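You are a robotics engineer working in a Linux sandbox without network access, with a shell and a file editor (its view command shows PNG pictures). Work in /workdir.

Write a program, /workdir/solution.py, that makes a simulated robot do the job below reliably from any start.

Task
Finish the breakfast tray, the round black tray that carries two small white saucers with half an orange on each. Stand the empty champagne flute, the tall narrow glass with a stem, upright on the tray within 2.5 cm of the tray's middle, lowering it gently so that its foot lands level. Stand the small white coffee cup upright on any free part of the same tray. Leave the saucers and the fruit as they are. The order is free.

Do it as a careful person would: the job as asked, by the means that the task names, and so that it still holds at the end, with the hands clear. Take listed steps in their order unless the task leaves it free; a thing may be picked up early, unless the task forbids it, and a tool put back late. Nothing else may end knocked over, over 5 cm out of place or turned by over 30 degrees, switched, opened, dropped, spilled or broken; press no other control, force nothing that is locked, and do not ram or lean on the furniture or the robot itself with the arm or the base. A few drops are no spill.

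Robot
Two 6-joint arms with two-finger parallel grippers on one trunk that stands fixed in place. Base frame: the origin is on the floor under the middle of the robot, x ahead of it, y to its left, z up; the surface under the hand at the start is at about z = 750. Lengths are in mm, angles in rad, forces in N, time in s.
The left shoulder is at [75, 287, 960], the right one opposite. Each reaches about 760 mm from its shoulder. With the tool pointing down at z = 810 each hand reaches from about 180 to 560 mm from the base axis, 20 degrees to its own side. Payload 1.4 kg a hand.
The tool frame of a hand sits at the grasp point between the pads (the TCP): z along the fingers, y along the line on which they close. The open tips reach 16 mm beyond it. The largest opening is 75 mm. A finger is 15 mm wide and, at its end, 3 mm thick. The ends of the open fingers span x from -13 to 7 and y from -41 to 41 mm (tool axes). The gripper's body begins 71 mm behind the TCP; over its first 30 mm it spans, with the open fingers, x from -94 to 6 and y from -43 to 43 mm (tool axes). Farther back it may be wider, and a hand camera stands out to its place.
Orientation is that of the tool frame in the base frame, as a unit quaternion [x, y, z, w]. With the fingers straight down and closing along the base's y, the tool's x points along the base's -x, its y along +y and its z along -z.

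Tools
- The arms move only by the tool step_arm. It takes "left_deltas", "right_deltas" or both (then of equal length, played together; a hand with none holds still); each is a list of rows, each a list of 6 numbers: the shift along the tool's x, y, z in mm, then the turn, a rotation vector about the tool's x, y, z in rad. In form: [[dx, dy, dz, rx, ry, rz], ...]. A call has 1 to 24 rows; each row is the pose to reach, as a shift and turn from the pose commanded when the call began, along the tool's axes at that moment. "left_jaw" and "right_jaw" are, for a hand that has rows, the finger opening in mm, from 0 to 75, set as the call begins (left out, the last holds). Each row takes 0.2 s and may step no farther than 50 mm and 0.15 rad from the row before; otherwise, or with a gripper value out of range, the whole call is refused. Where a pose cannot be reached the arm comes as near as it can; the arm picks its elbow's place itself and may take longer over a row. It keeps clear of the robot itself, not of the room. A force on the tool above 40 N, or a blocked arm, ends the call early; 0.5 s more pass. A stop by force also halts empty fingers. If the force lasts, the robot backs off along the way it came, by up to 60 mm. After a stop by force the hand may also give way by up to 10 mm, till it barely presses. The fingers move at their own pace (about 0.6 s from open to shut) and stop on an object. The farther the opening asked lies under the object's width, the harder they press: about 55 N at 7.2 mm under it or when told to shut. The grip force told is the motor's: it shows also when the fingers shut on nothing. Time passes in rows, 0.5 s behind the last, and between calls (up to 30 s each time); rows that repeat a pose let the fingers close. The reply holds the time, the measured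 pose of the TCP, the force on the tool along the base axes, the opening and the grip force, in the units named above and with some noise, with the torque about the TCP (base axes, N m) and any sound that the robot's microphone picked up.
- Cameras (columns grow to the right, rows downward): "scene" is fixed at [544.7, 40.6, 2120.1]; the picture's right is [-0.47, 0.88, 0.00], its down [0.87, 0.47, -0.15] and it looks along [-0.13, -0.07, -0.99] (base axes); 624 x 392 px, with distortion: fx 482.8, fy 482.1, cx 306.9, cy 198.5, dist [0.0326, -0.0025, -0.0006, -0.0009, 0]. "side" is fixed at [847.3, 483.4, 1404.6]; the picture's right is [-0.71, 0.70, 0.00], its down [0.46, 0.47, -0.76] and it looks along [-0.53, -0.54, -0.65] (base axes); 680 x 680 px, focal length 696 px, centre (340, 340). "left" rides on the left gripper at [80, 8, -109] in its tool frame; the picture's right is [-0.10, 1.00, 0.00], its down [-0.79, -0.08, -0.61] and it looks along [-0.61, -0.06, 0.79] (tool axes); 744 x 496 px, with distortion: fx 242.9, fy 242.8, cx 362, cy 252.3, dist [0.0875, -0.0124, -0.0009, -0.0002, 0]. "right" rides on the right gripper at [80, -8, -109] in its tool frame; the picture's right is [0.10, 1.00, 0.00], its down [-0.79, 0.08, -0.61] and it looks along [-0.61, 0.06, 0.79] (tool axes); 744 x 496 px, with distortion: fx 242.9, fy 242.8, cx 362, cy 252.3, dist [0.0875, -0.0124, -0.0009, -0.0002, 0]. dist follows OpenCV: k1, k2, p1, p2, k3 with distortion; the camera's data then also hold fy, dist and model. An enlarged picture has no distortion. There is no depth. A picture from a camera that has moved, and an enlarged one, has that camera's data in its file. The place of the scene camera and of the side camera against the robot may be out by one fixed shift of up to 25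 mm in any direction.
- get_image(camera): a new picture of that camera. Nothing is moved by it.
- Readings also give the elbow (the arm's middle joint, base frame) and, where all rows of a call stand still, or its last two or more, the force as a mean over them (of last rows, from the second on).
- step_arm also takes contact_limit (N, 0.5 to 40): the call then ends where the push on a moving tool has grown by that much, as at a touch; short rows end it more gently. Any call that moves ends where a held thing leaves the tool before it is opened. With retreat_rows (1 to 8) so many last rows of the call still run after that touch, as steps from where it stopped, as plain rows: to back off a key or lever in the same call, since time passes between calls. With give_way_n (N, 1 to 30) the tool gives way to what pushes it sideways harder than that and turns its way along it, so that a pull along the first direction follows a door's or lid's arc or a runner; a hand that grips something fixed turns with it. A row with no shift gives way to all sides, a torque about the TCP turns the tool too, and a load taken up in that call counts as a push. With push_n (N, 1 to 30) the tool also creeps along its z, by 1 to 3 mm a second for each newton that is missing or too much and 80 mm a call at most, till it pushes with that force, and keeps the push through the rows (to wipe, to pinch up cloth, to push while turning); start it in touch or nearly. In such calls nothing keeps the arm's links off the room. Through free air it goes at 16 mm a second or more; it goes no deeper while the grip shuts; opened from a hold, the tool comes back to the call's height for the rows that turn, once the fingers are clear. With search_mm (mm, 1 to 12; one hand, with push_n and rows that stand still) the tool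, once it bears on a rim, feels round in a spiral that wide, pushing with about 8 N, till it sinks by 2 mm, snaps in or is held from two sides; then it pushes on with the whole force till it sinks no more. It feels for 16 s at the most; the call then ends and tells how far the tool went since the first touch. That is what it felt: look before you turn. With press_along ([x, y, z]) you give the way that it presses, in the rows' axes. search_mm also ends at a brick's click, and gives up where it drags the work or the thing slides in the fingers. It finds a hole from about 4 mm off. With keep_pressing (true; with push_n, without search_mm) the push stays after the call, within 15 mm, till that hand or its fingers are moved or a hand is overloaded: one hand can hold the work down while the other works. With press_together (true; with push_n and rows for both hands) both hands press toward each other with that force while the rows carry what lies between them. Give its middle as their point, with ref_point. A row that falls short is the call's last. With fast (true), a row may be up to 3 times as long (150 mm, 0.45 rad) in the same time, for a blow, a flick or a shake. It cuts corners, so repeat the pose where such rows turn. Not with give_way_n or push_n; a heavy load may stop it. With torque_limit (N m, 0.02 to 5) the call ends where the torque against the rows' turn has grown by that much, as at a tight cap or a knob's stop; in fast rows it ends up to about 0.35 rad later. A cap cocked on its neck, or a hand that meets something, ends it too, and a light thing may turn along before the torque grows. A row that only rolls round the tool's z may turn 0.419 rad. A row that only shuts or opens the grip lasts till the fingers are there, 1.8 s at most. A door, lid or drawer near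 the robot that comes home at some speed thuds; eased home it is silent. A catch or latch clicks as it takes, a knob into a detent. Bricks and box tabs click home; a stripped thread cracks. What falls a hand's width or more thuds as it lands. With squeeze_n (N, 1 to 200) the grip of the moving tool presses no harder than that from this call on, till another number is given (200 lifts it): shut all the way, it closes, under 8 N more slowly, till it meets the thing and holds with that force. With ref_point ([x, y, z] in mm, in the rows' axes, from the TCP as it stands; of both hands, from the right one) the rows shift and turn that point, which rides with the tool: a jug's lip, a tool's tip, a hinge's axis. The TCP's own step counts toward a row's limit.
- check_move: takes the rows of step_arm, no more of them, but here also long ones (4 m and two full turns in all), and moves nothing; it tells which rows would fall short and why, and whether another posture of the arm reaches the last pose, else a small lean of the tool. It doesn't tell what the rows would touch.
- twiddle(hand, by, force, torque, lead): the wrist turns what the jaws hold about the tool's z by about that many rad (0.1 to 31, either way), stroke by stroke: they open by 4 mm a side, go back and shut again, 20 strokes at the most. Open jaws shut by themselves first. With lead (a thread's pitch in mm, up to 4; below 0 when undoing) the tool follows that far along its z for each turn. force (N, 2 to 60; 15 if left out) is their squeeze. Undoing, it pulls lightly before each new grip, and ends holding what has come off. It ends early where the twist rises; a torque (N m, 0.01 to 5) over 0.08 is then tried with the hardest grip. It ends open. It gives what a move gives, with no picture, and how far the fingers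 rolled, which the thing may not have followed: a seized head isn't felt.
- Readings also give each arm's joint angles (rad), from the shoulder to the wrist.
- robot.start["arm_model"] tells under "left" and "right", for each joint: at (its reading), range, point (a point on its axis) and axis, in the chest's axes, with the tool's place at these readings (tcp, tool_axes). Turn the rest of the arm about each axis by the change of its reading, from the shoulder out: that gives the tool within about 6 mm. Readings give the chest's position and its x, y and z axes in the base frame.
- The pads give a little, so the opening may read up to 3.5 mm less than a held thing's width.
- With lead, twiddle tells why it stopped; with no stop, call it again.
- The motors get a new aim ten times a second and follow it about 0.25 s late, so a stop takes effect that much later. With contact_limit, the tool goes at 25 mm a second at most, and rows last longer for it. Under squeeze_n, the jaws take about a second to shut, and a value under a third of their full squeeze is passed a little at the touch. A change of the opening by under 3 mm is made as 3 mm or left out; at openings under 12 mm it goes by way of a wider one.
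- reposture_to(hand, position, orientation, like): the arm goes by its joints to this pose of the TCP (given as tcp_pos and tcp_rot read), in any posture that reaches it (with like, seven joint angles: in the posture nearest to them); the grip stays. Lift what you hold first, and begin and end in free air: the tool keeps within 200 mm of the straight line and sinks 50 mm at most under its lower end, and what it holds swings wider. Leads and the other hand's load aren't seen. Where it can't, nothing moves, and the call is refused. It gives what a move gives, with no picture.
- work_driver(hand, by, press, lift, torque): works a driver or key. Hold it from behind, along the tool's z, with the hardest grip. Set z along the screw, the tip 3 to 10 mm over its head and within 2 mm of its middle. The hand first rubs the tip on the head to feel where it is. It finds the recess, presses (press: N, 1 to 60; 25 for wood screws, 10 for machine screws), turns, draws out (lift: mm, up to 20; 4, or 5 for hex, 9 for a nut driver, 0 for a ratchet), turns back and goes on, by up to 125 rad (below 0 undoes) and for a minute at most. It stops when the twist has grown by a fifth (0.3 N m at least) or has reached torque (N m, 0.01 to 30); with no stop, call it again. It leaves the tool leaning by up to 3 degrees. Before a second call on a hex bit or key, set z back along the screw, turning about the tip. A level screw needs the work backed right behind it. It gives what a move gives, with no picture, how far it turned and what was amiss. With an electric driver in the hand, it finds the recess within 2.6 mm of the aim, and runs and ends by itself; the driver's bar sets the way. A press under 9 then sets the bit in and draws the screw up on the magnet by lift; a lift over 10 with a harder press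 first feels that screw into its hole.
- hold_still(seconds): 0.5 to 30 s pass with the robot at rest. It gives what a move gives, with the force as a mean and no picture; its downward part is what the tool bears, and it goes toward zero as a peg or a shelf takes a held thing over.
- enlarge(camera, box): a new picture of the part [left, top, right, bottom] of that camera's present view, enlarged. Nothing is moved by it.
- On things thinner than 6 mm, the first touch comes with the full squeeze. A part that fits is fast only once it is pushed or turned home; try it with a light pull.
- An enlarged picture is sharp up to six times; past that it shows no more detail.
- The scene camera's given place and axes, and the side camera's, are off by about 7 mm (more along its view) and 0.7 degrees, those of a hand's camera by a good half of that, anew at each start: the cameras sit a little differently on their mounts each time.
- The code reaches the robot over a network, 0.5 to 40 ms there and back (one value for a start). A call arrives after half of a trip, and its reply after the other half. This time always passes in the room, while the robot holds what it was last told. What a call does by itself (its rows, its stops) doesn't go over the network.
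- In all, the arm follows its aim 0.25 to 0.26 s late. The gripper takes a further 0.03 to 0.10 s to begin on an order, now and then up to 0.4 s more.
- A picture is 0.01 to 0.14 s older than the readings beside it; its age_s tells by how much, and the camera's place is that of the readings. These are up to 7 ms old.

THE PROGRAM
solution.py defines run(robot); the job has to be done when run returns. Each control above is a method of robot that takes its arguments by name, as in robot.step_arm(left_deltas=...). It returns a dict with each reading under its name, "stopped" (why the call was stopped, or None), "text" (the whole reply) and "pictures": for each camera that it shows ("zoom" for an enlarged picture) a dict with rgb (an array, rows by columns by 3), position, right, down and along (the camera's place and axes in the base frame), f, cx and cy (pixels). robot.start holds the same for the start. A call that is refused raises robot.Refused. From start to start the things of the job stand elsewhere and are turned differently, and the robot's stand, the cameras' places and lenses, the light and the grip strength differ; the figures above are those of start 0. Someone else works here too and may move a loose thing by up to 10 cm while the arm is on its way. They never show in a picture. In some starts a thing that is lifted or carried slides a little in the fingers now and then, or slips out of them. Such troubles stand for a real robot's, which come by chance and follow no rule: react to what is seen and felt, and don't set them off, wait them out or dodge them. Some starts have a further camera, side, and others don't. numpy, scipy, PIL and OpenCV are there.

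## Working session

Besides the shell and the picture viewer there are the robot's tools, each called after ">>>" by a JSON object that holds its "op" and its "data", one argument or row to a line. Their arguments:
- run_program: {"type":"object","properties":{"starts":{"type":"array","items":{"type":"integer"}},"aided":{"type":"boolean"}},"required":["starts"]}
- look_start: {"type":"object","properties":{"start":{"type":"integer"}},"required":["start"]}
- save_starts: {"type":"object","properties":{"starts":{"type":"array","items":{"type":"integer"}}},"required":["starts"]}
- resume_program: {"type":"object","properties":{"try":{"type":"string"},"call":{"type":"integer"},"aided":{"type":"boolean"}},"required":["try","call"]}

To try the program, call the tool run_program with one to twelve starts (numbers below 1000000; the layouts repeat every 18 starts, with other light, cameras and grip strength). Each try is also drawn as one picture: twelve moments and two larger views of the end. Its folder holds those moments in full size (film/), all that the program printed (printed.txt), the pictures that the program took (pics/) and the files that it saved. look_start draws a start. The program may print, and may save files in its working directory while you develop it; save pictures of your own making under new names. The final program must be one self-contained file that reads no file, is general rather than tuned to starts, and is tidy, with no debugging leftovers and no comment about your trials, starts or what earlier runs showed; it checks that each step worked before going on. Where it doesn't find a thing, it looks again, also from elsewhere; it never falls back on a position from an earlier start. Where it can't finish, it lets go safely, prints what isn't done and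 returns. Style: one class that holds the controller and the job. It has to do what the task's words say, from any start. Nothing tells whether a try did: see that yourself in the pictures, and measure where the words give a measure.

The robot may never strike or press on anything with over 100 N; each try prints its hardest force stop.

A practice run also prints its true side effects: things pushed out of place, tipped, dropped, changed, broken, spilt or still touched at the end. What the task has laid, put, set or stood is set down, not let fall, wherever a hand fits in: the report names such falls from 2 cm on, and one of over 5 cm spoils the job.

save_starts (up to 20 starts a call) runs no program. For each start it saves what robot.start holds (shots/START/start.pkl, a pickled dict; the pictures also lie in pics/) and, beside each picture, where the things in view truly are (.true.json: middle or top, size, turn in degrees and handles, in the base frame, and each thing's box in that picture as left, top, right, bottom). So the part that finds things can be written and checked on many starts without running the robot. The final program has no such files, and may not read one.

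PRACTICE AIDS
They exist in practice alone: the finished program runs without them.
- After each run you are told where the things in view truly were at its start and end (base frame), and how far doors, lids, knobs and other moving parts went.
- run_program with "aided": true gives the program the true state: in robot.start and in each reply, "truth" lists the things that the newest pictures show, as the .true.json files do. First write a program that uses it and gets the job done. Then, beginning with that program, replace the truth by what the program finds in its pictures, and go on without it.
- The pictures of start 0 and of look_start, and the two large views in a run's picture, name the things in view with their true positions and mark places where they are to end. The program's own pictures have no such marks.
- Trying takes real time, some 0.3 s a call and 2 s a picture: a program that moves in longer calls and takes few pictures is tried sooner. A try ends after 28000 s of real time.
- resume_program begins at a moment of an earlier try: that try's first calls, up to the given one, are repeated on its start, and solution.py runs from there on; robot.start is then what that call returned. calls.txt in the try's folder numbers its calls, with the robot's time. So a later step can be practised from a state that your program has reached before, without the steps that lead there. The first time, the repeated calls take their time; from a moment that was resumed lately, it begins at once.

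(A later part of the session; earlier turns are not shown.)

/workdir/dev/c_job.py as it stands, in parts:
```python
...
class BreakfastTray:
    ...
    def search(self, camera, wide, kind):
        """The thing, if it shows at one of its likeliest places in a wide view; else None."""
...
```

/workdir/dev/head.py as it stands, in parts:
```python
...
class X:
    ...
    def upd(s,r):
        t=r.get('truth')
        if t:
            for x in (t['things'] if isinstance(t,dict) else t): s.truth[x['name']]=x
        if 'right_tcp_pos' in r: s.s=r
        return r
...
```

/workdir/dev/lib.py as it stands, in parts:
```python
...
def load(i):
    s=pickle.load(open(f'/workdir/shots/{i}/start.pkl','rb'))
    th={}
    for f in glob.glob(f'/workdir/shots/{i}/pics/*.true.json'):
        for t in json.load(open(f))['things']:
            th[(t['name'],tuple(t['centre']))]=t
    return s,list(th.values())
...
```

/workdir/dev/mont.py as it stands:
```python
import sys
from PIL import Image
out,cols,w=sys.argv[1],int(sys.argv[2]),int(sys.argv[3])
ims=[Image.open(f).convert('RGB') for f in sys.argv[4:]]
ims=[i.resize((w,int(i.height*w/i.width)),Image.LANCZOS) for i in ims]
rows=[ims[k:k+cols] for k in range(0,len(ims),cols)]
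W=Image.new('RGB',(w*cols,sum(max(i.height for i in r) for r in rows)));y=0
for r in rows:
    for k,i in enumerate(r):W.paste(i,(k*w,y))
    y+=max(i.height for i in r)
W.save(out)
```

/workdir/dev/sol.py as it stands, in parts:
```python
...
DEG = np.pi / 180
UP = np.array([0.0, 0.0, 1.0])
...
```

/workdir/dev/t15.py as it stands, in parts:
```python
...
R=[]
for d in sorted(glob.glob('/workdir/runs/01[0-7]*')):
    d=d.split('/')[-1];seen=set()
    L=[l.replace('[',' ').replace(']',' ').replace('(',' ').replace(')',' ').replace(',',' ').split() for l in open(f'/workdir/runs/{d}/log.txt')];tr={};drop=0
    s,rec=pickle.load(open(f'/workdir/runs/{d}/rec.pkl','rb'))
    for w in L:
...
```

>>> {"op": "run_program", "data": {
  "starts": [200,201,202,203,204,205,206,207,208,209,210,211]
}}

```text
start 200: the program ran to its end; ended at 160 s after 172 calls; force stops 0; side effects: none; picture: runs/023_start200/film.png
truly, at the start (base frame, mm): champagne flute middle [589.0, -154.0, 852.0], turned 140.0 degrees; round tray middle [530.0, 100.0, 762.0], turned 180.0 degrees; coffee cup middle [339.0, -198.0, 779.0], turned 153.0 degrees; orange half middle [530.0, 205.0, 774.0], turned 180.0 degrees; saucer middle [530.0, 205.0, 756.0], turned 180.0 degrees; orange half middle [530.0, -5.0, 774.0], turned 180.0 degrees; saucer middle [530.0, -5.0, 756.0], turned 180.0 degrees
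truly, at the end (base frame, mm): champagne flute middle [535.0, 103.0, 856.0], turned 165.0 degrees; round tray middle [530.0, 100.0, 762.0], turned 180.0 degrees; coffee cup middle [424.0, 84.0, 783.0], turned -154.0 degrees; orange half middle [530.0, 205.0, 774.0], turned 180.0 degrees
Done: the champagne flute stands in its place on the tray.
Done: the coffee cup stands in its place on the tray.

start 201: the program ran to its end; ended at 207 s after 390 calls; force stops 0; side effects: none; picture: runs/023_start201/film.png
truly, at the start (base frame, mm): champagne flute middle [449.0, -163.0, 852.0], turned -155.0 degrees; round tray middle [480.0, 100.0, 762.0], turned 180.0 degrees; coffee cup middle [255.0, -172.0, 779.0], turned -41.0 degrees; orange half middle [480.0, -5.0, 774.0], turned 180.0 degrees; saucer middle [480.0, -5.0, 756.0], turned 180.0 degrees; orange half middle [480.0, 205.0, 774.0], turned 180.0 degrees; saucer middle [480.0, 205.0, 756.0], turned 180.0 degrees
truly, at the end (base frame, mm): champagne flute middle [495.0, 108.0, 856.0], turned -133.0 degrees; round tray middle [480.0, 100.0, 762.0], turned 180.0 degrees; coffee cup middle [381.0, 93.0, 783.0], turned 83.0 degrees; orange half middle [480.0, 205.0, 774.0], turned 180.0 degrees; saucer middle [480.0, 205.0, 756.0], turned 180.0 degrees
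Setback: the coffee cup has slid in the fingers.
Done: the champagne flute stands in its place on the tray.
Done: the coffee cup stands in its place on the tray.

start 202: the program ran to its end; ended at 273 s after 847 calls; force stops 0; side effects: none; picture: runs/023_start202/film.png
truly, at the start (base frame, mm): champagne flute middle [389.0, -207.0, 852.0], turned -18.0 degrees; round tray middle [480.0, 100.0, 762.0], turned 180.0 degrees; coffee cup middle [235.0, -26.0, 779.0], turned -75.0 degrees; orange half middle [480.0, 205.0, 774.0], turned 180.0 degrees; orange half middle [480.0, -5.0, 774.0], turned 180.0 degrees; saucer middle [480.0, 205.0, 756.0], turned 180.0 degrees; saucer middle [480.0, -5.0, 756.0], turned 180.0 degrees
truly, at the end (base frame, mm): champagne flute middle [485.0, 101.0, 856.0], turned -10.0 degrees; round tray middle [480.0, 100.0, 762.0], turned 180.0 degrees; coffee cup middle [376.0, 90.0, 783.0], turned 175.0 degrees; orange half middle [480.0, 205.0, 774.0], turned 180.0 degrees; saucer middle [480.0, 205.0, 756.0], turned 180.0 degrees
Setback: the coffee cup is not where it was seen.
Setback: the coffee cup is not where it was seen.
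Setback: the right hand falls short.
Setback: the coffee cup is not where it was seen.
Done: the champagne flute stands in its place on the tray.
Done: the coffee cup stands in its place on the tray.

start 203: the program ran to its end; ended at 173 s after 188 calls; force stops 0; side effects: none; picture: runs/023_start203/film.png
truly, at the start (base frame, mm): champagne flute middle [579.0, -162.0, 852.0], turned -158.0 degrees; round tray middle [530.0, 100.0, 762.0], turned 180.0 degrees; coffee cup middle [416.0, -214.0, 779.0], turned -151.0 degrees; orange half middle [530.0, -5.0, 774.0], turned 180.0 degrees; saucer middle [530.0, -5.0, 756.0], turned 180.0 degrees; orange half middle [530.0, 205.0, 774.0], turned 180.0 degrees; saucer middle [530.0, 205.0, 756.0], turned 180.0 degrees
truly, at the end (base frame, mm): champagne flute middle [535.0, 103.0, 856.0], turned -133.0 degrees; round tray middle [530.0, 100.0, 762.0], turned 180.0 degrees; coffee cup middle [426.0, 97.0, 783.0], turned -130.0 degrees
Setback: the coffee cup is not where it was seen.
Done: the champagne flute stands in its place on the tray.
Done: the coffee cup stands in its place on the tray.

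start 204: the program ran to its end; ended at 158 s after 195 calls; force stops 0; side effects: none; picture: runs/023_start204/film.png
truly, at the start (base frame, mm): champagne flute middle [454.0, -235.0, 852.0], turned -36.0 degrees; round tray middle [530.0, 50.0, 762.0], turned 180.0 degrees; coffee cup middle [293.0, -225.0, 779.0], turned -161.0 degrees; orange half middle [530.0, -55.0, 774.0], turned 180.0 degrees; orange half middle [530.0, 155.0, 774.0], turned 180.0 degrees; saucer middle [530.0, -55.0, 756.0], turned 180.0 degrees; saucer middle [530.0, 155.0, 756.0], turned 180.0 degrees
truly, at the end (base frame, mm): champagne flute middle [537.0, 47.0, 856.0], turned -10.0 degrees; round tray middle [530.0, 50.0, 762.0], turned 180.0 degrees; coffee cup middle [426.0, 39.0, 783.0], turned 161.0 degrees
Done: the champagne flute stands in its place on the tray.
Done: the coffee cup stands in its place on the tray.

start 205: the program ran to its end; ended at 174 s after 173 calls; force stops 0; side effects: none; picture: runs/023_start205/film.png
truly, at the start (base frame, mm): champagne flute middle [525.0, -214.0, 852.0], turned -83.0 degrees; round tray middle [530.0, 100.0, 762.0], turned 180.0 degrees; coffee cup middle [355.0, -173.0, 779.0], turned 155.0 degrees; orange half middle [530.0, -5.0, 774.0], turned 180.0 degrees; orange half middle [530.0, 205.0, 774.0], turned 180.0 degrees; saucer middle [530.0, -5.0, 756.0], turned 180.0 degrees; saucer middle [530.0, 205.0, 756.0], turned 180.0 degrees
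truly, at the end (base frame, mm): champagne flute middle [538.0, 102.0, 856.0], turned -63.0 degrees; round tray middle [530.0, 100.0, 762.0], turned 180.0 degrees; coffee cup middle [423.0, 86.0, 783.0], turned -172.0 degrees; orange half middle [530.0, 205.0, 774.0], turned 180.0 degrees
Setback: the coffee cup is not where it was seen.
Done: the champagne flute stands in its place on the tray.
Done: the coffee cup stands in its place on the tray.

start 206: the program ran to its end; ended at 190 s after 212 calls; force stops 0; side effects: none; picture: runs/023_start206/film.png
truly, at the start (base frame, mm): champagne flute middle [617.0, -267.0, 852.0], turned 177.0 degrees; round tray middle [580.0, 50.0, 762.0], turned 180.0 degrees; coffee cup middle [455.0, -256.0, 779.0], turned 139.0 degrees; orange half middle [580.0, -55.0, 774.0], turned 180.0 degrees; saucer middle [580.0, -55.0, 756.0], turned 180.0 degrees; orange half middle [580.0, 155.0, 774.0], turned 180.0 degrees; saucer middle [580.0, 155.0, 756.0], turned 180.0 degrees
truly, at the end (base frame, mm): champagne flute middle [588.0, 51.0, 856.0], turned -152.0 degrees; round tray middle [580.0, 50.0, 762.0], turned 180.0 degrees; coffee cup middle [479.0, 39.0, 783.0], turned 179.0 degrees
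Setback: the coffee cup is not where it was seen.
Setback: the coffee cup has slid in the fingers.
Done: the champagne flute stands in its place on the tray.
Done: the coffee cup stands in its place on the tray.

start 207: the program ran to its end; ended at 192 s after 193 calls; force stops 0; side effects: none; picture: runs/023_start207/film.png
truly, at the start (base frame, mm): champagne flute middle [398.0, -185.0, 852.0], turned -16.0 degrees; round tray middle [530.0, 100.0, 762.0], turned 180.0 degrees; coffee cup middle [349.0, -100.0, 779.0], turned 180.0 degrees; orange half middle [530.0, -5.0, 774.0], turned 180.0 degrees; saucer middle [530.0, -5.0, 756.0], turned 180.0 degrees; orange half middle [530.0, 205.0, 774.0], turned 180.0 degrees; saucer middle [530.0, 205.0, 756.0], turned 180.0 degrees
truly, at the end (base frame, mm): champagne flute middle [535.0, 103.0, 856.0], turned -18.0 degrees; round tray middle [530.0, 100.0, 762.0], turned 180.0 degrees; coffee cup middle [429.0, 52.0, 783.0], turned -180.0 degrees; orange half middle [530.0, 205.0, 774.0], turned 180.0 degrees
Setback: the coffee cup has slid in the fingers.
Setback: the coffee cup has slid in the fingers.
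Done: the champagne flute stands in its place on the tray.
Done: the coffee cup stands in its place on the tray.

start 208: the program ran to its end; ended at 159 s after 158 calls; force stops 0; side effects: none; picture: runs/023_start208/film.png
truly, at the start (base frame, mm): champagne flute middle [593.0, -133.0, 852.0], turned -48.0 degrees; round tray middle [530.0, 100.0, 762.0], turned 180.0 degrees; coffee cup middle [378.0, -202.0, 779.0], turned 47.0 degrees; orange half middle [530.0, -5.0, 774.0], turned 180.0 degrees; saucer middle [530.0, -5.0, 756.0], turned 180.0 degrees; orange half middle [530.0, 205.0, 774.0], turned 180.0 degrees; saucer middle [530.0, 205.0, 756.0], turned 180.0 degrees
truly, at the end (base frame, mm): champagne flute middle [537.0, 104.0, 856.0], turned -28.0 degrees; round tray middle [530.0, 100.0, 762.0], turned 180.0 degrees; coffee cup middle [441.0, 113.0, 783.0], turned 42.0 degrees
Done: the champagne flute stands in its place on the tray.
Done: the coffee cup stands in its place on the tray.

start 209: the program ran to its end; ended at 181 s after 197 calls; force stops 0; side effects: none; picture: runs/023_start209/film.png
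truly, at the start (base frame, mm): champagne flute middle [683.0, -214.0, 852.0], turned -126.0 degrees; round tray middle [580.0, 50.0, 762.0], turned 180.0 degrees; coffee cup middle [349.0, -181.0, 779.0], turned -103.0 degrees; orange half middle [580.0, 155.0, 774.0], turned 180.0 degrees; saucer middle [580.0, 155.0, 756.0], turned 180.0 degrees; orange half middle [580.0, -55.0, 774.0], turned 180.0 degrees; saucer middle [580.0, -55.0, 756.0], turned 180.0 degrees
truly, at the end (base frame, mm): champagne flute middle [589.0, 54.0, 856.0], turned -99.0 degrees; round tray middle [580.0, 50.0, 762.0], turned 180.0 degrees; coffee cup middle [476.0, 50.0, 783.0], turned -137.0 degrees
Setback: the coffee cup is not where it was seen.
Done: the champagne flute stands in its place on the tray.
Done: the coffee cup stands in its place on the tray.

start 210: the program ran to its end; ended at 155 s after 207 calls; force stops 0; side effects: none; picture: runs/023_start210/film.png
truly, at the start (base frame, mm): champagne flute middle [600.0, -123.0, 852.0], turned 178.0 degrees; round tray middle [580.0, 150.0, 762.0], turned 180.0 degrees; coffee cup middle [450.0, -140.0, 779.0], turned -164.0 degrees; orange half middle [580.0, 45.0, 774.0], turned 180.0 degrees; saucer middle [580.0, 45.0, 756.0], turned 180.0 degrees; orange half middle [580.0, 255.0, 774.0], turned 180.0 degrees; saucer middle [580.0, 255.0, 756.0], turned 180.0 degrees
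truly, at the end (base frame, mm): champagne flute middle [585.0, 150.0, 856.0], turned -170.0 degrees; round tray middle [580.0, 150.0, 762.0], turned 180.0 degrees; coffee cup middle [475.0, 151.0, 783.0], turned -133.0 degrees; orange half middle [580.0, 255.0, 774.0], turned 180.0 degrees; saucer middle [580.0, 255.0, 756.0], turned 180.0 degrees
Done: the champagne flute stands in its place on the tray.
Done: the coffee cup stands in its place on the tray.

start 211: the program ran to its end; ended at 160 s after 163 calls; force stops 0; side effects: none; picture: runs/023_start211/film.png
truly, at the start (base frame, mm): champagne flute middle [602.0, -168.0, 852.0], turned 100.0 degrees; round tray middle [530.0, 100.0, 762.0], turned 180.0 degrees; coffee cup middle [434.0, -179.0, 779.0], turned 178.0 degrees; orange half middle [530.0, 205.0, 774.0], turned 180.0 degrees; saucer middle [530.0, 205.0, 756.0], turned 180.0 degrees; orange half middle [530.0, -5.0, 774.0], turned 180.0 degrees; saucer middle [530.0, -5.0, 756.0], turned 180.0 degrees
truly, at the end (base frame, mm): champagne flute middle [535.0, 103.0, 856.0], turned 127.0 degrees; round tray middle [530.0, 100.0, 762.0], turned 180.0 degrees; coffee cup middle [425.0, 99.0, 783.0], turned -140.0 degrees
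Done: the champagne flute stands in its place on the tray.
Done: the coffee cup stands in its place on the tray.
```

```bash
cd /workdir/runs; sed -n '1,/lower/p' 023_start201/log.txt | grep -vE "miss|foot|order" | cut -c1-160;  grep -E "find champ" 023_start201/log.txt; echo; grep -vE "mount|miss|cupfits|foot|slip|learn" 023_start202/log.txt | cut -c1-200
```

```text
  6   8.5 tray [475.1 118.8 750. ] -1.85 [[ -1.8 -105.2 0. ] [ 1.7 105. 0. ]]
  7   8.5 find champagne flute [ 440. -144. 750.] 0.85 36 0.36
  8   8.5 find coffee cup [ 239. -142.5 750. ] 0.97 315 0.81
 11  15.3 mount right [-5.4 0.3 3. ] 0.83
 11  15.3 learn right [-4.8 7.1 -8.7] [-1.9 4.3 -1.8] [] 157 0.92
 15  23.5 mount left [ 8.9 1.6 -9.9] 0.93
 15  23.5 learn left [-2.4 23.4 -0.5] [ 1.8 1.2 -1.1] [] 152 0.84
 57  26.8 plan right champagne flute 25.00 22.29 45.24 13 z 39.50 25.00 [[-35, -263], [-76, -230], [-116, -197], [-157, -164], [-198, -131], [-188, -125], [-94,
 61  41.4 mount left [ 9.3 1.5 -9.6] 0.93
 61  41.4 learn left [-0.1 -0.3 -0.8] [-0.1 0.3 -0.1] [] 154 0.88
 65  45.3 mount right [-5.2 0.1 2.6] 0.85
 65  45.3 learn right [-3.4 6.3 -2.9] [0.1 0. 0.2] [] 147 0.88
 65  45.3 sight champagne flute [0. 0. 0.] 0.93
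 65  45.3 learn right [-0. 0. 0.1] [-0. -0. -0.] [ 0.1 -0. 0. ] 120 0.88
 68  47.8 mount right [-5.1 0.4 2.8] 0.91
 68  47.8 learn right [ 4.3 2.6 -4. ] [-0.9 -0.3 -0.2] [] 128 0.64
 68  47.8 sight champagne flute [0. 0. 0.] 0.94
 68  47.8 learn right [ 0.4 0.1 -0.4] [ 0. -0. 0.] [0.2 0.2 0. ] 74 0.89
 71  49.4 mount right [-5.2 0.3 3. ] 0.92
 71  49.4 learn right [ 0.3 0.3 -0.3] [-0.1 -0. 0. ] [] 129 0.65
 71  49.4 sight champagne flute [1. 1. 0.] 0.96
 71  49.4 learn right [ 0.1 0. -0.1] [ 0. -0. 0.] [-0.3 -0.4 0. ] 82 0.87
 72  49.4 unmoved tray [-0.9 -0.9 0. ]
 81  60.9 slip [-0.6 2.6 -0.7] [1.3 0.3] 0.75
 83  62.3 slip [ 0.8 0.8 -0.9] [1.1 0.8] 0.75
 85  63.6 slip [ 2.6 0.7 -0.9] [0.5 1.5] 0.65
 87  65.0 slip [ 1.5 -1.4 -1.8] [0.2 1.3] 0.60
 89  66.4 slip [ 0.4 -4.4 -1.2] [1. 0.6] 0.66
 91  67.1 slip [-0.3 -2.4 -1. ] [1.1 0.5] 0.66
 93  69.3 slip [-0.8 0.2 -0.5] [1.4 0.4] 0.64
 95  71.5 slip [-2. -0.3 -3.7] [0.7 0.6] 0.66
 97  72.2 slip [-2.5 -0.8 -5.1] [0.4 0.5] 0.66
100  73.7 slip [-1.5 0.6 -3. ] [0.6 0.7] 0.75
109  84.2 lower [10.5 7.2 4.1 4.2 4.4 4.2 4.6 4.7 4.7] 10.29 [-2.1, -1.4, 3.5]
  7   8.5 find champagne flute [ 440. -144. 750.] 0.85 36 0.36
117  99.3 find champagne flute [490. 127. 754.] 0.77 3 0.83
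259 150.9 find champagne flute [491. 127. 754.] 0.77 3 0.73
389 205.4 find champagne flute [491. 127. 754.] 0.77 3 0.74

  5   8.0 tray [481.6 103.1 750. ] -12.78 [[ 0.3 -104.7 0. ] [ -0.8 104.5 0. ]]
  6   8.0 find champagne flute [ 391. -204.5 750. ] 0.83 0 0.21
  7   8.0 find coffee cup [232.5 -11.5 750. ] 1.00 285 1.00
 97  26.2 order champagne flute 12.53 25.56
227  26.2 order coffee cup 14.04 30.87
227  26.2 plan right champagne flute 25.00 36.07 43.70 13 z 39.50 25.00 [[-91, -308], [-93, -256], [-96, -205], [-100, -124], [-104, -43], [-105, -14], [-53, -7], [0, 0]]
235  49.7 sight champagne flute [1. 0. 0.] 0.94
238  52.3 sight champagne flute [-3. -2. 0.] 1.00
241  53.9 sight champagne flute [ 0. -1. 0.] 1.00
242  53.9 unmoved tray [-0.2 -0.7 0. ]
278  87.0 lower [ 9.7 7.2 5.3 3.2 0.9 -0.4 -0.7 -0.9] 0.91 [-1.6, -0.2, 1.8]
285 102.2 tray [481.7 103.2 750. ] -0.34 [[ 0.4 -104.7 0. ] [ -0.7 104.6 0. ]]
286 102.2 find champagne flute [486.5 104.5 754. ] 0.77 240 0.80
287 102.2 find coffee cup [232.5 -11.5 750. ] 1.00 285 0.98
387 102.2 order coffee cup 16.55 16.55
387 102.2 plan right coffee cup 42.00 139.09 30.17 13 z 39.50 42.00 [[-249, -115], [-255, -106], [-208, -80], [-108, -22], [-100, -18]]
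391 117.7 sight coffee cup [ 2. -2. 0.] 0.90
394 121.1 sight coffee cup [ 12. -16. 0.] 0.24
394 121.1 PRINT Setback: the coffee cup is not where it was seen.
400 131.9 tray [481.6 103.2 750. ] 0.08 [[ 0.3 -104.7 0. ] [ -0.7 104.8 0. ]]
401 131.9 find champagne flute [486.5 104.5 754. ] 0.77 240 0.76
402 131.9 find coffee cup [232.5 -11.5 750. ] 1.00 285 0.99
523 131.9 order coffee cup 23.50 23.50
523 131.9 plan right coffee cup 42.00 129.09 41.57 13 z 39.50 42.00 [[-249, -115], [-232, -86], [-216, -57], [-111, -4], [-102, 0]]
527 147.9 sight coffee cup [ 2. -2. 0.] 0.84
530 151.2 sight coffee cup [ 8. -18. 0.] 0.09
530 151.2 PRINT Setback: the coffee cup is not where it was seen.
536 161.7 tray [481.7 103.2 750. ] -0.05 [[ 0.3 -104.8 0. ] [ -0.7 104.7 0. ]]
537 161.7 find champagne flute [486.5 104.5 754. ] 0.77 240 0.79
538 161.7 find coffee cup [232.5 -11.5 750. ] 1.00 285 0.99
538 161.7 tipped [232.5 -9.5 750. ] [ 0.4 -0.4] 253.39 39.00 0.51
587 161.7 order coffee cup 4.76 4.76
587 161.7 plan right coffee cup 84.00 69.17 69.17 3 z 39.50 105.00 [[-249, -113], [-249, -113], [-249, -113]]
597 176.6 unmoved tray [ 0. -0.4 0. ]
602 181.9 TEXT step_arm None ["right hand out of reach, approached as far as the arm can: row 2 (row 2: the arm would meet the robot's body; short by 11.0 mm and 0.0 rad)"]
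602 181.9 PRINT Setback: the right hand falls short.
607 190.8 tray [481.7 103.3 750. ] -0.16 [[ 0.3 -104.8 0. ] [ -0.7 104.6 0. ]]
608 190.8 find champagne flute [486.5 104.5 754. ] 0.76 240 0.78
609 190.8 find coffee cup [232.5 -11.5 750. ] 1.00 285 0.98
609 190.8 tipped [232.5 -9.5 750. ] [ 0.4 -0.4] 253.74 39.00 0.50
652 190.8 order coffee cup 10.86 10.86
652 190.8 plan left coffee cup 56.00 -100.82 -90.82 3 z 39.50 42.00 [[-249, -113], [-249, -113], [-249, -113]]
656 202.9 PRINT Setback: the coffee cup is not where it was seen.
660 209.7 tray [481.7 103.2 750. ] 0.06 [[ 0.3 -104.7 0. ] [ -0.7 104.7 0. ]]
661 209.7 find champagne flute [486.5 104.5 754. ] 0.76 240 0.78
662 209.7 find coffee cup [232.5 -11.5 750. ] 1.00 285 0.98
801 209.7 order coffee cup 36.56 36.56
801 209.7 plan right coffee cup 42.00 139.09 30.18 13 z 39.50 42.00 [[-249, -115], [-255, -106], [-208, -80], [-108, -22], [-100, -18]]
805 226.0 sight coffee cup [ 3. -3. 0.] 0.98
808 229.3 sight coffee cup [ 8. -8. 0.] 0.58
811 230.8 sight coffee cup [0. 0. 0.] 0.92
812 230.8 unmoved tray [ 0. -0.4 0. ]
839 259.3 lower [10.5 8.1 7.1 3. 0.1 0.3 0.2 0.2] 5.17 [-0.5, -0.4, 2.4]
845 271.2 tray [481.6 103.2 750. ] 0.17 [[ 0.3 -104.8 0. ] [ -0.7 104.7 0. ]]
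846 271.2 find champagne flute [486.5 104.5 754. ] 0.77 240 0.75
847 271.2 find coffee cup [387.5 92.5 754. ] 0.65 177 0.87
847 271.2 PRINT Done: the champagne flute stands in its place on the tray.
847 271.2 PRINT Done: the coffee cup stands in its place on the tray.
847 271.2 cpu 44.16
```

```bash
cd /workdir/dev; cat > t16.py <<'EOF'
import pickle,glob,sys,numpy as np
from sol import *
for d in sorted(glob.glob('/workdir/runs/'+sys.argv[1])):
    s,rec=pickle.load(open(d+'/rec.pkl','rb'))
    L=[l.replace('[',' ').replace(']',' ').split() for l in open(d+'/log.txt')]
    kind=None;res=None;tr=None
    for w in L:
        if len(w)<4:continue
        if w[2]=='plan':kind=w[5]
        if w[2]=='slip':last=int(w[0])
        if w[2]=='tray':tr=np.array(w[3:5],float)
        if w[2]=='lower' and kind=='flute':res=(last,int(w[0]))
        if w[2]=='find' and w[4]=='flute':fin=np.array(w[5:7],float)-tr
    def foot(i):
        o=rec[i-1][2];M=Rotation.from_quat(o['right_tcp_rot']).as_matrix();return np.array(o['right_tcp_pos']),M
    p0,M0=foot(res[0]);loc=M0.T@(-148*UP)
    f=lambda i:foot(i)[0]+foot(i)[1]@loc-p0+148*UP
    print(d[-3:],'final',fin,'tcp',foot(res[1])[0]-p0,'foot',f(res[1]),'first',f(res[0]+1),'rest',fin-f(res[1])[:2])
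    if len(sys.argv)>2:
        for i in range(res[0]-6,res[1]+4):print('  ',i,rec[i-1][0],foot(i)[0]-p0,f(i),np.array(rec[i-1][2]['right_joint angles'])/DEG)
EOF
python3 t16.py '02[23]*'; python3 t16.py 023_start201 v
```

```text
Traceback (most recent call last):
  File "/workdir/dev/t16.py", line 16, in <module>
    p0,M0=foot(res[0]);loc=M0.T@(-148*UP)
          ~~~~^^^^^^^^
  File "/workdir/dev/t16.py", line 15, in foot
    o=rec[i-1][2];M=Rotation.from_quat(o['right_tcp_rot']).as_matrix();return np.array(o['right_tcp_pos']),M
                                       ~^^^^^^^^^^^^^^^^^
KeyError: 'right_tcp_rot'
Traceback (most recent call last):
  File "/workdir/dev/t16.py", line 16, in <module>
    p0,M0=foot(res[0]);loc=M0.T@(-148*UP)
          ~~~~^^^^^^^^
  File "/workdir/dev/t16.py", line 15, in foot
    o=rec[i-1][2];M=Rotation.from_quat(o['right_tcp_rot']).as_matrix();return np.array(o['right_tcp_pos']),M
                                       ~^^^^^^^^^^^^^^^^^
KeyError: 'right_tcp_rot'
```

```bash
cd /workdir/runs; sed -n '/^387/,/^400/p;/^523/,/^536/p;/^801/,/^812/p' 023_start202/log.txt | cut -c1-160; ls 023_start202/pics | sed -n '1,400p' | grep png | grep -n right | tail -22 | paste -s; cat ../dev/rv.py
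```

```text
387 102.2 order coffee cup 16.55 16.55
387 102.2 plan right coffee cup 42.00 139.09 30.17 13 z 39.50 42.00 [[-249, -115], [-255, -106], [-208, -80], [-108, -22], [-100, -18]]
391 117.7 mount right [-1.4 3.2 1.9] 0.86
391 117.7 learn right [-3. -0.4 -0.5] [-0.6 -0.2 -0.1] [] 93 0.93
391 117.7 sight coffee cup [ 2. -2. 0.] 0.90
391 117.7 learn right [-1.2 0.3 -3.3] [ 0.3 -0.3 -0.1] [0.4 0.2 0. ] 116 0.80
394 121.1 mount right [-1.3 3.1 1.7] 0.88
394 121.1 learn right [0.3 4.2 4. ] [ 0.2 -0.1 0.2] [] 22 0.96
394 121.1 sight coffee cup [ 12. -16. 0.] 0.24
394 121.1 PRINT Setback: the coffee cup is not where it was seen.
400 131.9 tray [481.6 103.2 750. ] 0.08 [[ 0.3 -104.7 0. ] [ -0.7 104.8 0. ]]
523 131.9 order coffee cup 23.50 23.50
523 131.9 plan right coffee cup 42.00 129.09 41.57 13 z 39.50 42.00 [[-249, -115], [-232, -86], [-216, -57], [-111, -4], [-102, 0]]
527 147.9 learn right [0.1 0.5 0.7] [-0.1 0.1 0. ] [] 93 0.94
527 147.9 sight coffee cup [ 2. -2. 0.] 0.84
527 147.9 learn right [-0.6 0.2 -1.6] [ 0.1 -0.1 -0. ] [0.6 0.3 0. ] 120 0.82
530 151.2 learn right [0.4 3. 4.4] [ 0.2 -0.2 0.1] [] 31 0.89
530 151.2 sight coffee cup [ 8. -18. 0.] 0.09
530 151.2 PRINT Setback: the coffee cup is not where it was seen.
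536 161.7 tray [481.7 103.2 750. ] -0.05 [[ 0.3 -104.8 0. ] [ -0.7 104.7 0. ]]
801 209.7 order coffee cup 36.56 36.56
801 209.7 plan right coffee cup 42.00 139.09 30.18 13 z 39.50 42.00 [[-249, -115], [-255, -106], [-208, -80], [-108, -22], [-100, -18]]
805 226.0 learn right [-3.3 1.5 0.8] [-0.3 -0. 0.1] [] 91 0.92
805 226.0 sight coffee cup [ 3. -3. 0.] 0.98
805 226.0 learn right [-1.2 0.5 -3.3] [ 0.3 -0.3 -0.1] [-0.1 0.6 0. ] 105 0.77
808 229.3 learn right [1.4 3.5 2.5] [-0. -0. 0.2] [] 22 0.94
808 229.3 sight coffee cup [ 8. -8. 0.] 0.58
808 229.3 learn right [ 2. -1.7 2.7] [-0.1 -0.1 0. ] [-5.8 3.2 0. ] 120 0.63
811 230.8 learn right [0.4 2.5 0.4] [ 0. -0.1 0.3] [] 22 0.93
811 230.8 sight coffee cup [0. 0. 0.] 0.92
811 230.8 learn right [ 0.2 -0.2 0.3] [-0. -0.1 0. ] [-0.7 0.5 0. ] 120 0.66
812 230.8 unmoved tray [ 0. -0.4 0. ]
2:000_right.png	9:012_right.png	12:243_right.png	13:246_right.png	14:249_right.png	30:409_right.png	31:412_right.png	36:549_right.png	37:552_right.png	42:614_right.png	43:617_right.png	44:620_right.png	55:832_right.png	56:835_right.png	57:838_right.png	59:847_right.png	60:849_right.png	61:852_right.png	62:854_right.png	63:856_right.png	64:859_right.png
from sol import *
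import sol,pickle,glob,sys,time
def runview(d,n):
    s,rec=pickle.load(open(f'/workdir/runs/{d}/rec.pkl','rb'))
    k=sum(len(o['pictures']) for _,_,o in rec[:n]);f=[x for x in sorted(glob.glob(f'/workdir/runs/{d}/pics/*.png')) if '/000_' not in x]
    rgb=cv2.imread(f[k-1])[...,::-1].copy();p,=rec[n-1][2]['pictures'].values()
    return make_view({**p,'rgb':rgb}),rgb
def draw(rgb,edges):
    for e in edges:
        for q,u in zip(e.pixels,np.broadcast_to(e.use,len(e.pixels))):
            if u: cv2.circle(rgb,tuple(np.int32(q.round()).tolist()),1,(0,0,255),-1)
```

```bash
cd /workdir/dev; sed -i "s/        o=rec\[i-1\]\[2\];M=/        o=[r[2] for r in rec[:i] if 'right_tcp_rot' in r[2]][-1];M=/; s/np.array(rec\[i-1\]\[2\]\['right_joint angles'\])/np.array(rec[i-1][2].get('right_joint angles',0))/" t16.py; python3 t16.py '02[23]*'; python3 t16.py 023_start201 v; P=../runs/023_start202/pics; python3 mont.py /tmp/m.png 2 700 $P/409_right.png $P/412_right.png $P/552_right.png $P/838_right.png
```

```text
112 final [ 6.1 -0.6] tcp [  2.2   1.4 -22.5] foot [  4.2   2.9 -22.5] first [ 0.2 -0.2 -9.7] rest [ 1.9 -3.5]
113 final [5.5 4.9] tcp [  3.4   3.3 -21.9] foot [  6.    5.6 -21.9] first [ 2.7  2.1 -6.8] rest [-0.5 -0.7]
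114 final [10.5  0.2] tcp [  3.6   2.5 -22.3] foot [  5.5   3.6 -22.3] first [ 0.1  0.2 -8.8] rest [ 5.  -3.4]
115 final [ 8.3 -3.9] tcp [  4.9   2.2 -18.3] foot [  7.7   5.1 -18.2] first [ 3.7  2.5 -2.3] rest [ 0.6 -9. ]
116 final [7.3 1.2] tcp [  3.8   4.  -18.6] foot [  7.1   6.2 -18.5] first [-0.2  0.1 -7.2] rest [ 0.2 -5. ]
117 final [3.8 2.5] tcp [  1.7   2.  -20.2] foot [  4.1   4.7 -20.2] first [ 0.2  1.6 -8.5] rest [-0.3 -2.2]
120 final [4.6 0.4] tcp [  2.4   1.7 -18.4] foot [  4.5   3.6 -18.4] first [ 1.   1.  -7.3] rest [ 0.1 -3.2]
127 final [4.3 0.3] tcp [  1.8   0.8 -22.2] foot [  3.2   3.  -22.2] first [  0.7   0.9 -10.4] rest [ 1.1 -2.7]
129 final [5.7 2.7] tcp [  2.3   3.3 -18. ] foot [  5.    6.4 -17.9] first [ 2.2  2.6 -7.7] rest [ 0.7 -3.7]
134 final [7.1 3.1] tcp [  2.9   2.4 -17.5] foot [  6.1   4.2 -17.5] first [ 2.5  1.4 -1.3] rest [ 1.  -1.1]
138 final [ 6.1 -1.1] tcp [  2.2   1.9 -19.8] foot [  4.    3.3 -19.8] first [ 1.7  2.2 -5.6] rest [ 2.1 -4.4]
147 final [ 7.2 -0.9] tcp [  3.1   1.8 -19.1] foot [  5.3   4.4 -19.1] first [ 2.2  0.8 -5.7] rest [ 1.9 -5.3]
200 final [5.7 2.2] tcp [  1.4   3.4 -22.2] foot [  4.1   5.4 -22.2] first [ 1.7  2.6 -6.6] rest [ 1.6 -3.2]
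201 final [15.9  8.2] tcp [  3.9   4.3 -15.7] foot [  8.8   9.3 -15.5] first [  0.2   1.  -10.1] rest [ 7.1 -1.1]
202 final [4.9 1.3] tcp [  2.4   1.5 -21. ] foot [  4.5   3.8 -21. ] first [  0.    0.4 -10.4] rest [ 0.4 -2.5]
203 final [4.2 2.9] tcp [  2.3   1.9 -20.3] foot [  4.4   3.6 -20.3] first [ 1.1  1.2 -8.1] rest [-0.2 -0.7]
204 final [ 6.1 -1.9] tcp [  3.5   1.1 -16.2] foot [  5.6   2.8 -16.2] first [ 0.5  0.3 -2.2] rest [ 0.5 -4.7]
205 final [8.4 1.8] tcp [  3.4   3.1 -20. ] foot [  5.4   5.1 -20. ] first [ 2.2  2.6 -5.4] rest [ 3.  -3.3]
206 final [8.2 0.6] tcp [  4.3   2.5 -17.4] foot [  7.3   4.6 -17.4] first [ 1.2  0.2 -6. ] rest [ 0.9 -4. ]
207 final [5.3 2.1] tcp [  1.7   2.2 -20.5] foot [  4.5   4.4 -20.5] first [ 0.1  1.7 -9.8] rest [ 0.8 -2.3]
208 final [6.  4.3] tcp [  2.2   2.6 -23. ] foot [  4.3   4.4 -23. ] first [ 1.   1.4 -9.3] rest [ 1.7 -0.1]
209 final [8.8 3.6] tcp [  4.6   4.3 -21.4] foot [  7.4   5.9 -21.4] first [ 2.6  1.9 -7.4] rest [ 1.4 -2.3]
210 final [4.5 0.1] tcp [  3.7   1.9 -23.6] foot [  6.    3.7 -23.6] first [  0.7   0.  -13.8] rest [-1.5 -3.6]
211 final [4.8 2.5] tcp [  2.7   2.  -22.3] foot [  4.4   3.8 -22.3] first [ -0.5   0.1 -12. ] rest [ 0.4 -1.3]
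201 final [15.9  8.2] tcp [  3.9   4.3 -15.7] foot [  8.8   9.3 -15.5] first [  0.2   1.  -10.1] rest [ 7.1 -1.1]
   94 step_arm [-1.6  1.4 12.7] [-0.3 -0.  12.7] [ 45.4  27.7   0.  101.9 -19.8  91.4  -2.3]
   95 enlarge [-1.6  1.4 12.7] [-0.3 -0.  12.7] 0.0
   96 step_arm [-0.1  0.   8.6] [ 0.5 -1.9  8.6] [ 45.1  28.2   0.  101.9 -20.   91.3  -2.4]
   97 enlarge [-0.1  0.   8.6] [ 0.5 -1.9  8.6] 0.0
   98 step_arm [0.  0.9 4.5] [0.4 1.  4.5] [ 44.9  28.6   0.  102.7 -21.7  90.7  -1.9]
   99 step_arm [0. 0. 0.] [0. 0. 0.] [ 44.9  29.    0.  103.1 -22.4  90.7  -1.9]
   100 enlarge [0. 0. 0.] [0. 0. 0.] 0.0
   101 step_arm [ -0.2   0.8 -10.1] [  0.2   1.  -10.1] [ 45.   30.2   0.  104.1 -24.6  90.7  -1.9]
   102 step_arm [  0.4   1.3 -13.4] [  0.8   1.5 -13.4] [ 45.   30.7   0.  104.2 -25.3  90.7  -1.9]
   103 step_arm [ -0.3   0.3 -16.6] [ -0.2   0.1 -16.6] [ 45.   30.8   0.  104.6 -25.7  90.7  -1.9]
   104 step_arm [  0.7   0.7 -16.4] [  1.6   1.4 -16.4] [ 44.9  31.    0.  104.8 -26.5  90.7  -1.9]
   105 step_arm [  1.2   1.7 -16.1] [  2.9   3.3 -16.1] [ 45.   31.2   0.  104.8 -27.1  90.7  -1.9]
   106 step_arm [  2.2   2.3 -16.3] [  4.7   4.7 -16.3] [ 44.9  31.4   0.  104.9 -27.8  90.7  -1.9]
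   107 step_arm [  2.2   2.9 -15.8] [  5.5   6.1 -15.7] [ 45.   31.5   0.  105.  -28.5  90.7  -1.9]
   108 step_arm [  2.7   3.9 -15.7] [  6.6   7.8 -15.6] [ 45.   31.7   0.  105.1 -29.2  90.7  -1.9]
   109 step_arm [  3.9   4.3 -15.7] [  8.8   9.3 -15.5] [ 45.   31.9   0.  105.2 -30.   90.7  -1.9]
   110 step_arm [  3.3   4.2 -19.6] [  7.6   8.2 -19.5] [ 45.   32.3   0.  105.2 -30.   90.7  -1.8]
   111 step_arm [  3.2   4.1 -20. ] [  7.    8.2 -19.9] [ 45.   32.4   0.  105.2 -30.   90.7  -1.8]
   112 step_arm [-24.6 -23.6  16.6] [-21.3 -20.4  16.7] [ 45.   20.8   0.  113.  -25.8  90.8  -1.8]
```

View /tmp/m.png

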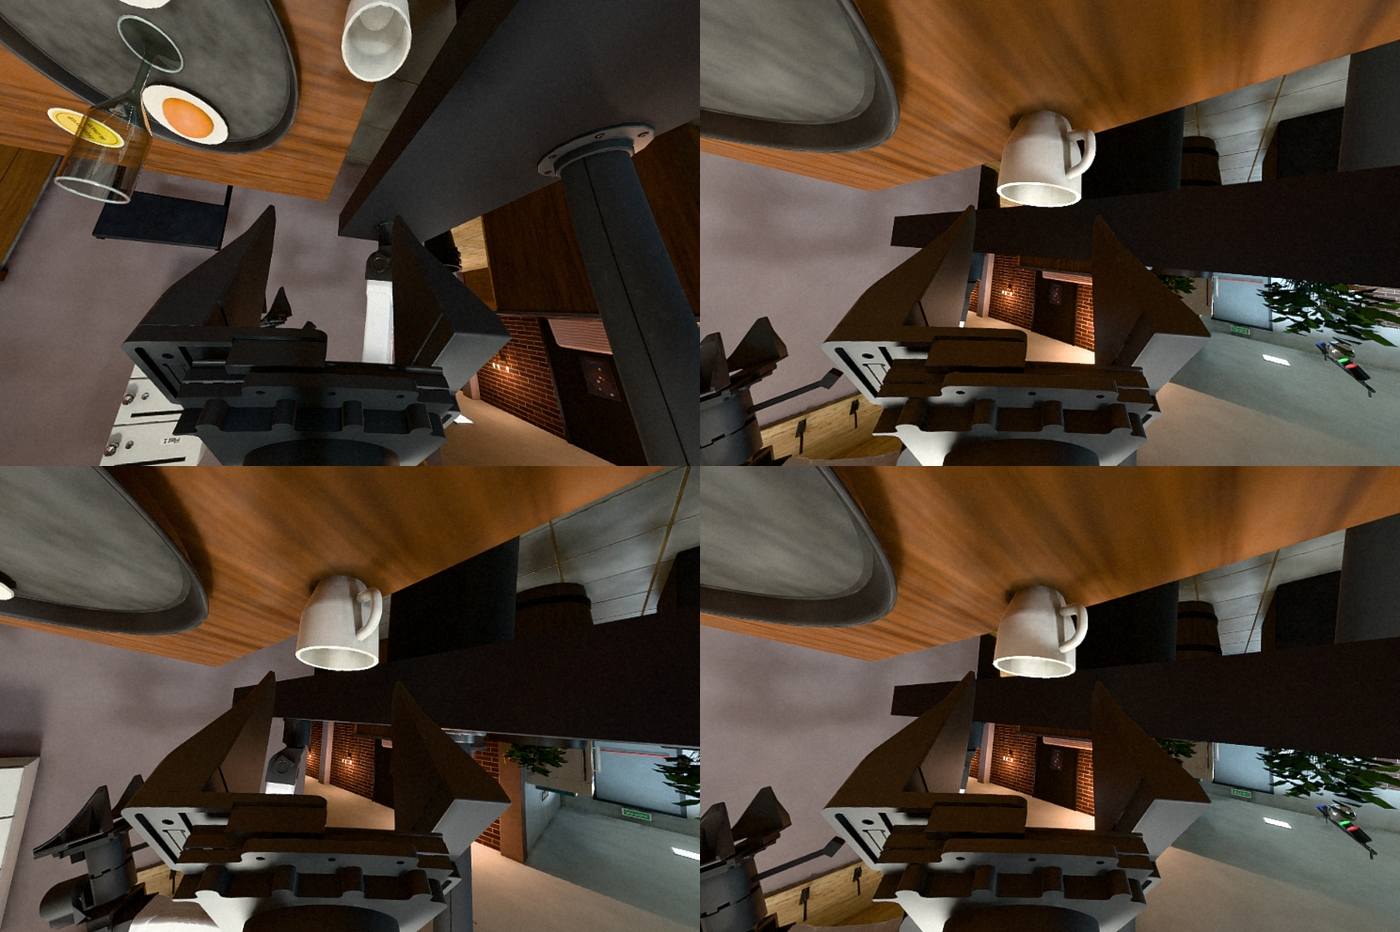

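```bash
cd /workdir/dev; cat > /tmp/q.py <<'EOF'
import glob,re,numpy as np
np.set_printoptions(precision=1,suppress=True,linewidth=200)
ends={'flute':[],'cup':[]};n=0
for d in sorted(glob.glob('/workdir/runs/01[2-9]*')+glob.glob('/workdir/runs/02[023]*')):
    kind=None;prev=''
    for l in open(d+'/log.txt'):
        w=l.split()
        if len(w)>5 and w[2]=='plan':kind=w[5]
        if len(w)>3 and w[2]=='lower':
            h=np.array(re.search(r'\[(.*?)\]',l)[1].split(),float);n+=1
            if 'Setback' not in prev: ends[kind].append(h[-1])
            early=[k for k in range(3,len(h)-1) if h[k-3]-h[k]<2]
            two=[k for k in range(2,len(h)-1) if h[k-2]-h[k]<1 and h[k]<7 and h[k]-h[-1]>1]
            if early or two:print(d[-12:],kind,'trouble' if 'Setback' in prev else 'normal',h,early,two)
        if len(w)>2 and w[2] in('PRINT','slip','plan'):prev=l
print(n,{k:np.percentile(v,[0,10,50,90,100]) for k,v in ends.items()})
EOF
python3 /tmp/q.py; grep -h "find coffee" ../runs/02[023]*/log.txt | tr -d '[]' | awk '{print $8,int($9*20)/20}' | sort | uniq -c
```

```text
/012_start22 flute trouble [ 0.1 -0.4 -0.8 -0.7 -0.3  0.1  0.3] [3, 4, 5] []
/014_start44 flute trouble [ 5.7  5.3  6.4  5.3  4.4  4.6  3.2  0.3 -2.2 -2.3 -2.3 -2.4] [3, 4, 5] [2, 3, 5]
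/014_start50 flute trouble [1.1 1.2 0.9 0.8 0.9 0.9] [3, 4] []
/014_start50 flute trouble [ 4.8  4.9  3.1  0.7  0.7  0.7  0.4  0.2  0.2 -0.1] [6, 7, 8] []
/014_start50 cup trouble [12.2 10.5  8.   4.6  3.   2.9  2.6  2.1] [6] []
/017_start56 cup normal [24.4 20.6 19.5 17.  15.  12.4 10.6 10.3 10.5 10.4 10.2] [8, 9] []
/017_start61 cup normal [12.7 12.5 12.6 12.3 12.1 11.6] [3, 4] []
/019_start66 flute trouble [6.  5.9 5.7 5.6 5.5 5.4 5.1 5.1 5.1 5.3 4.8] [3, 4, 5, 6, 7, 8, 9] []
020_start101 flute trouble [4.5 4.1 3.8 3.8 3.3 3.5 3.5 3.4 3.4 3.3 2.8 2.8 2.5] [3, 4, 5, 6, 7, 8, 9, 10, 11] [2, 3]
020_start102 flute trouble [ 3.3  2.6  3.4  3.9  2.4  1.9 -0.6 -1.8 -2.  -1.9] [3, 4, 5] [2, 3]
023_start201 flute normal [10.5  7.2  4.1  4.2  4.4  4.2  4.6  4.7  4.7] [5, 6, 7] []
023_start201 cup trouble [15.6 11.3  8.9  6.2  5.8  5.8  5.1  5.   5. ] [6, 7] []
172 {'flute': array([-2.7, -1.8, -1. ,  0.3,  4.7]), 'cup': array([-0.5, -0.1,  0.7,  1.7, 11.6])}
      1 750. 0.3
      1 750. 0.75
      1 750. 0.8
      6 750. 0.9
     62 750. 0.95
     17 750. 1
      1 754. 0.6
      2 754. 0.65
      3 754. 0.7
      2 754. 0.75
     10 754. 0.8
     12 754. 0.85
     20 754. 0.95
```

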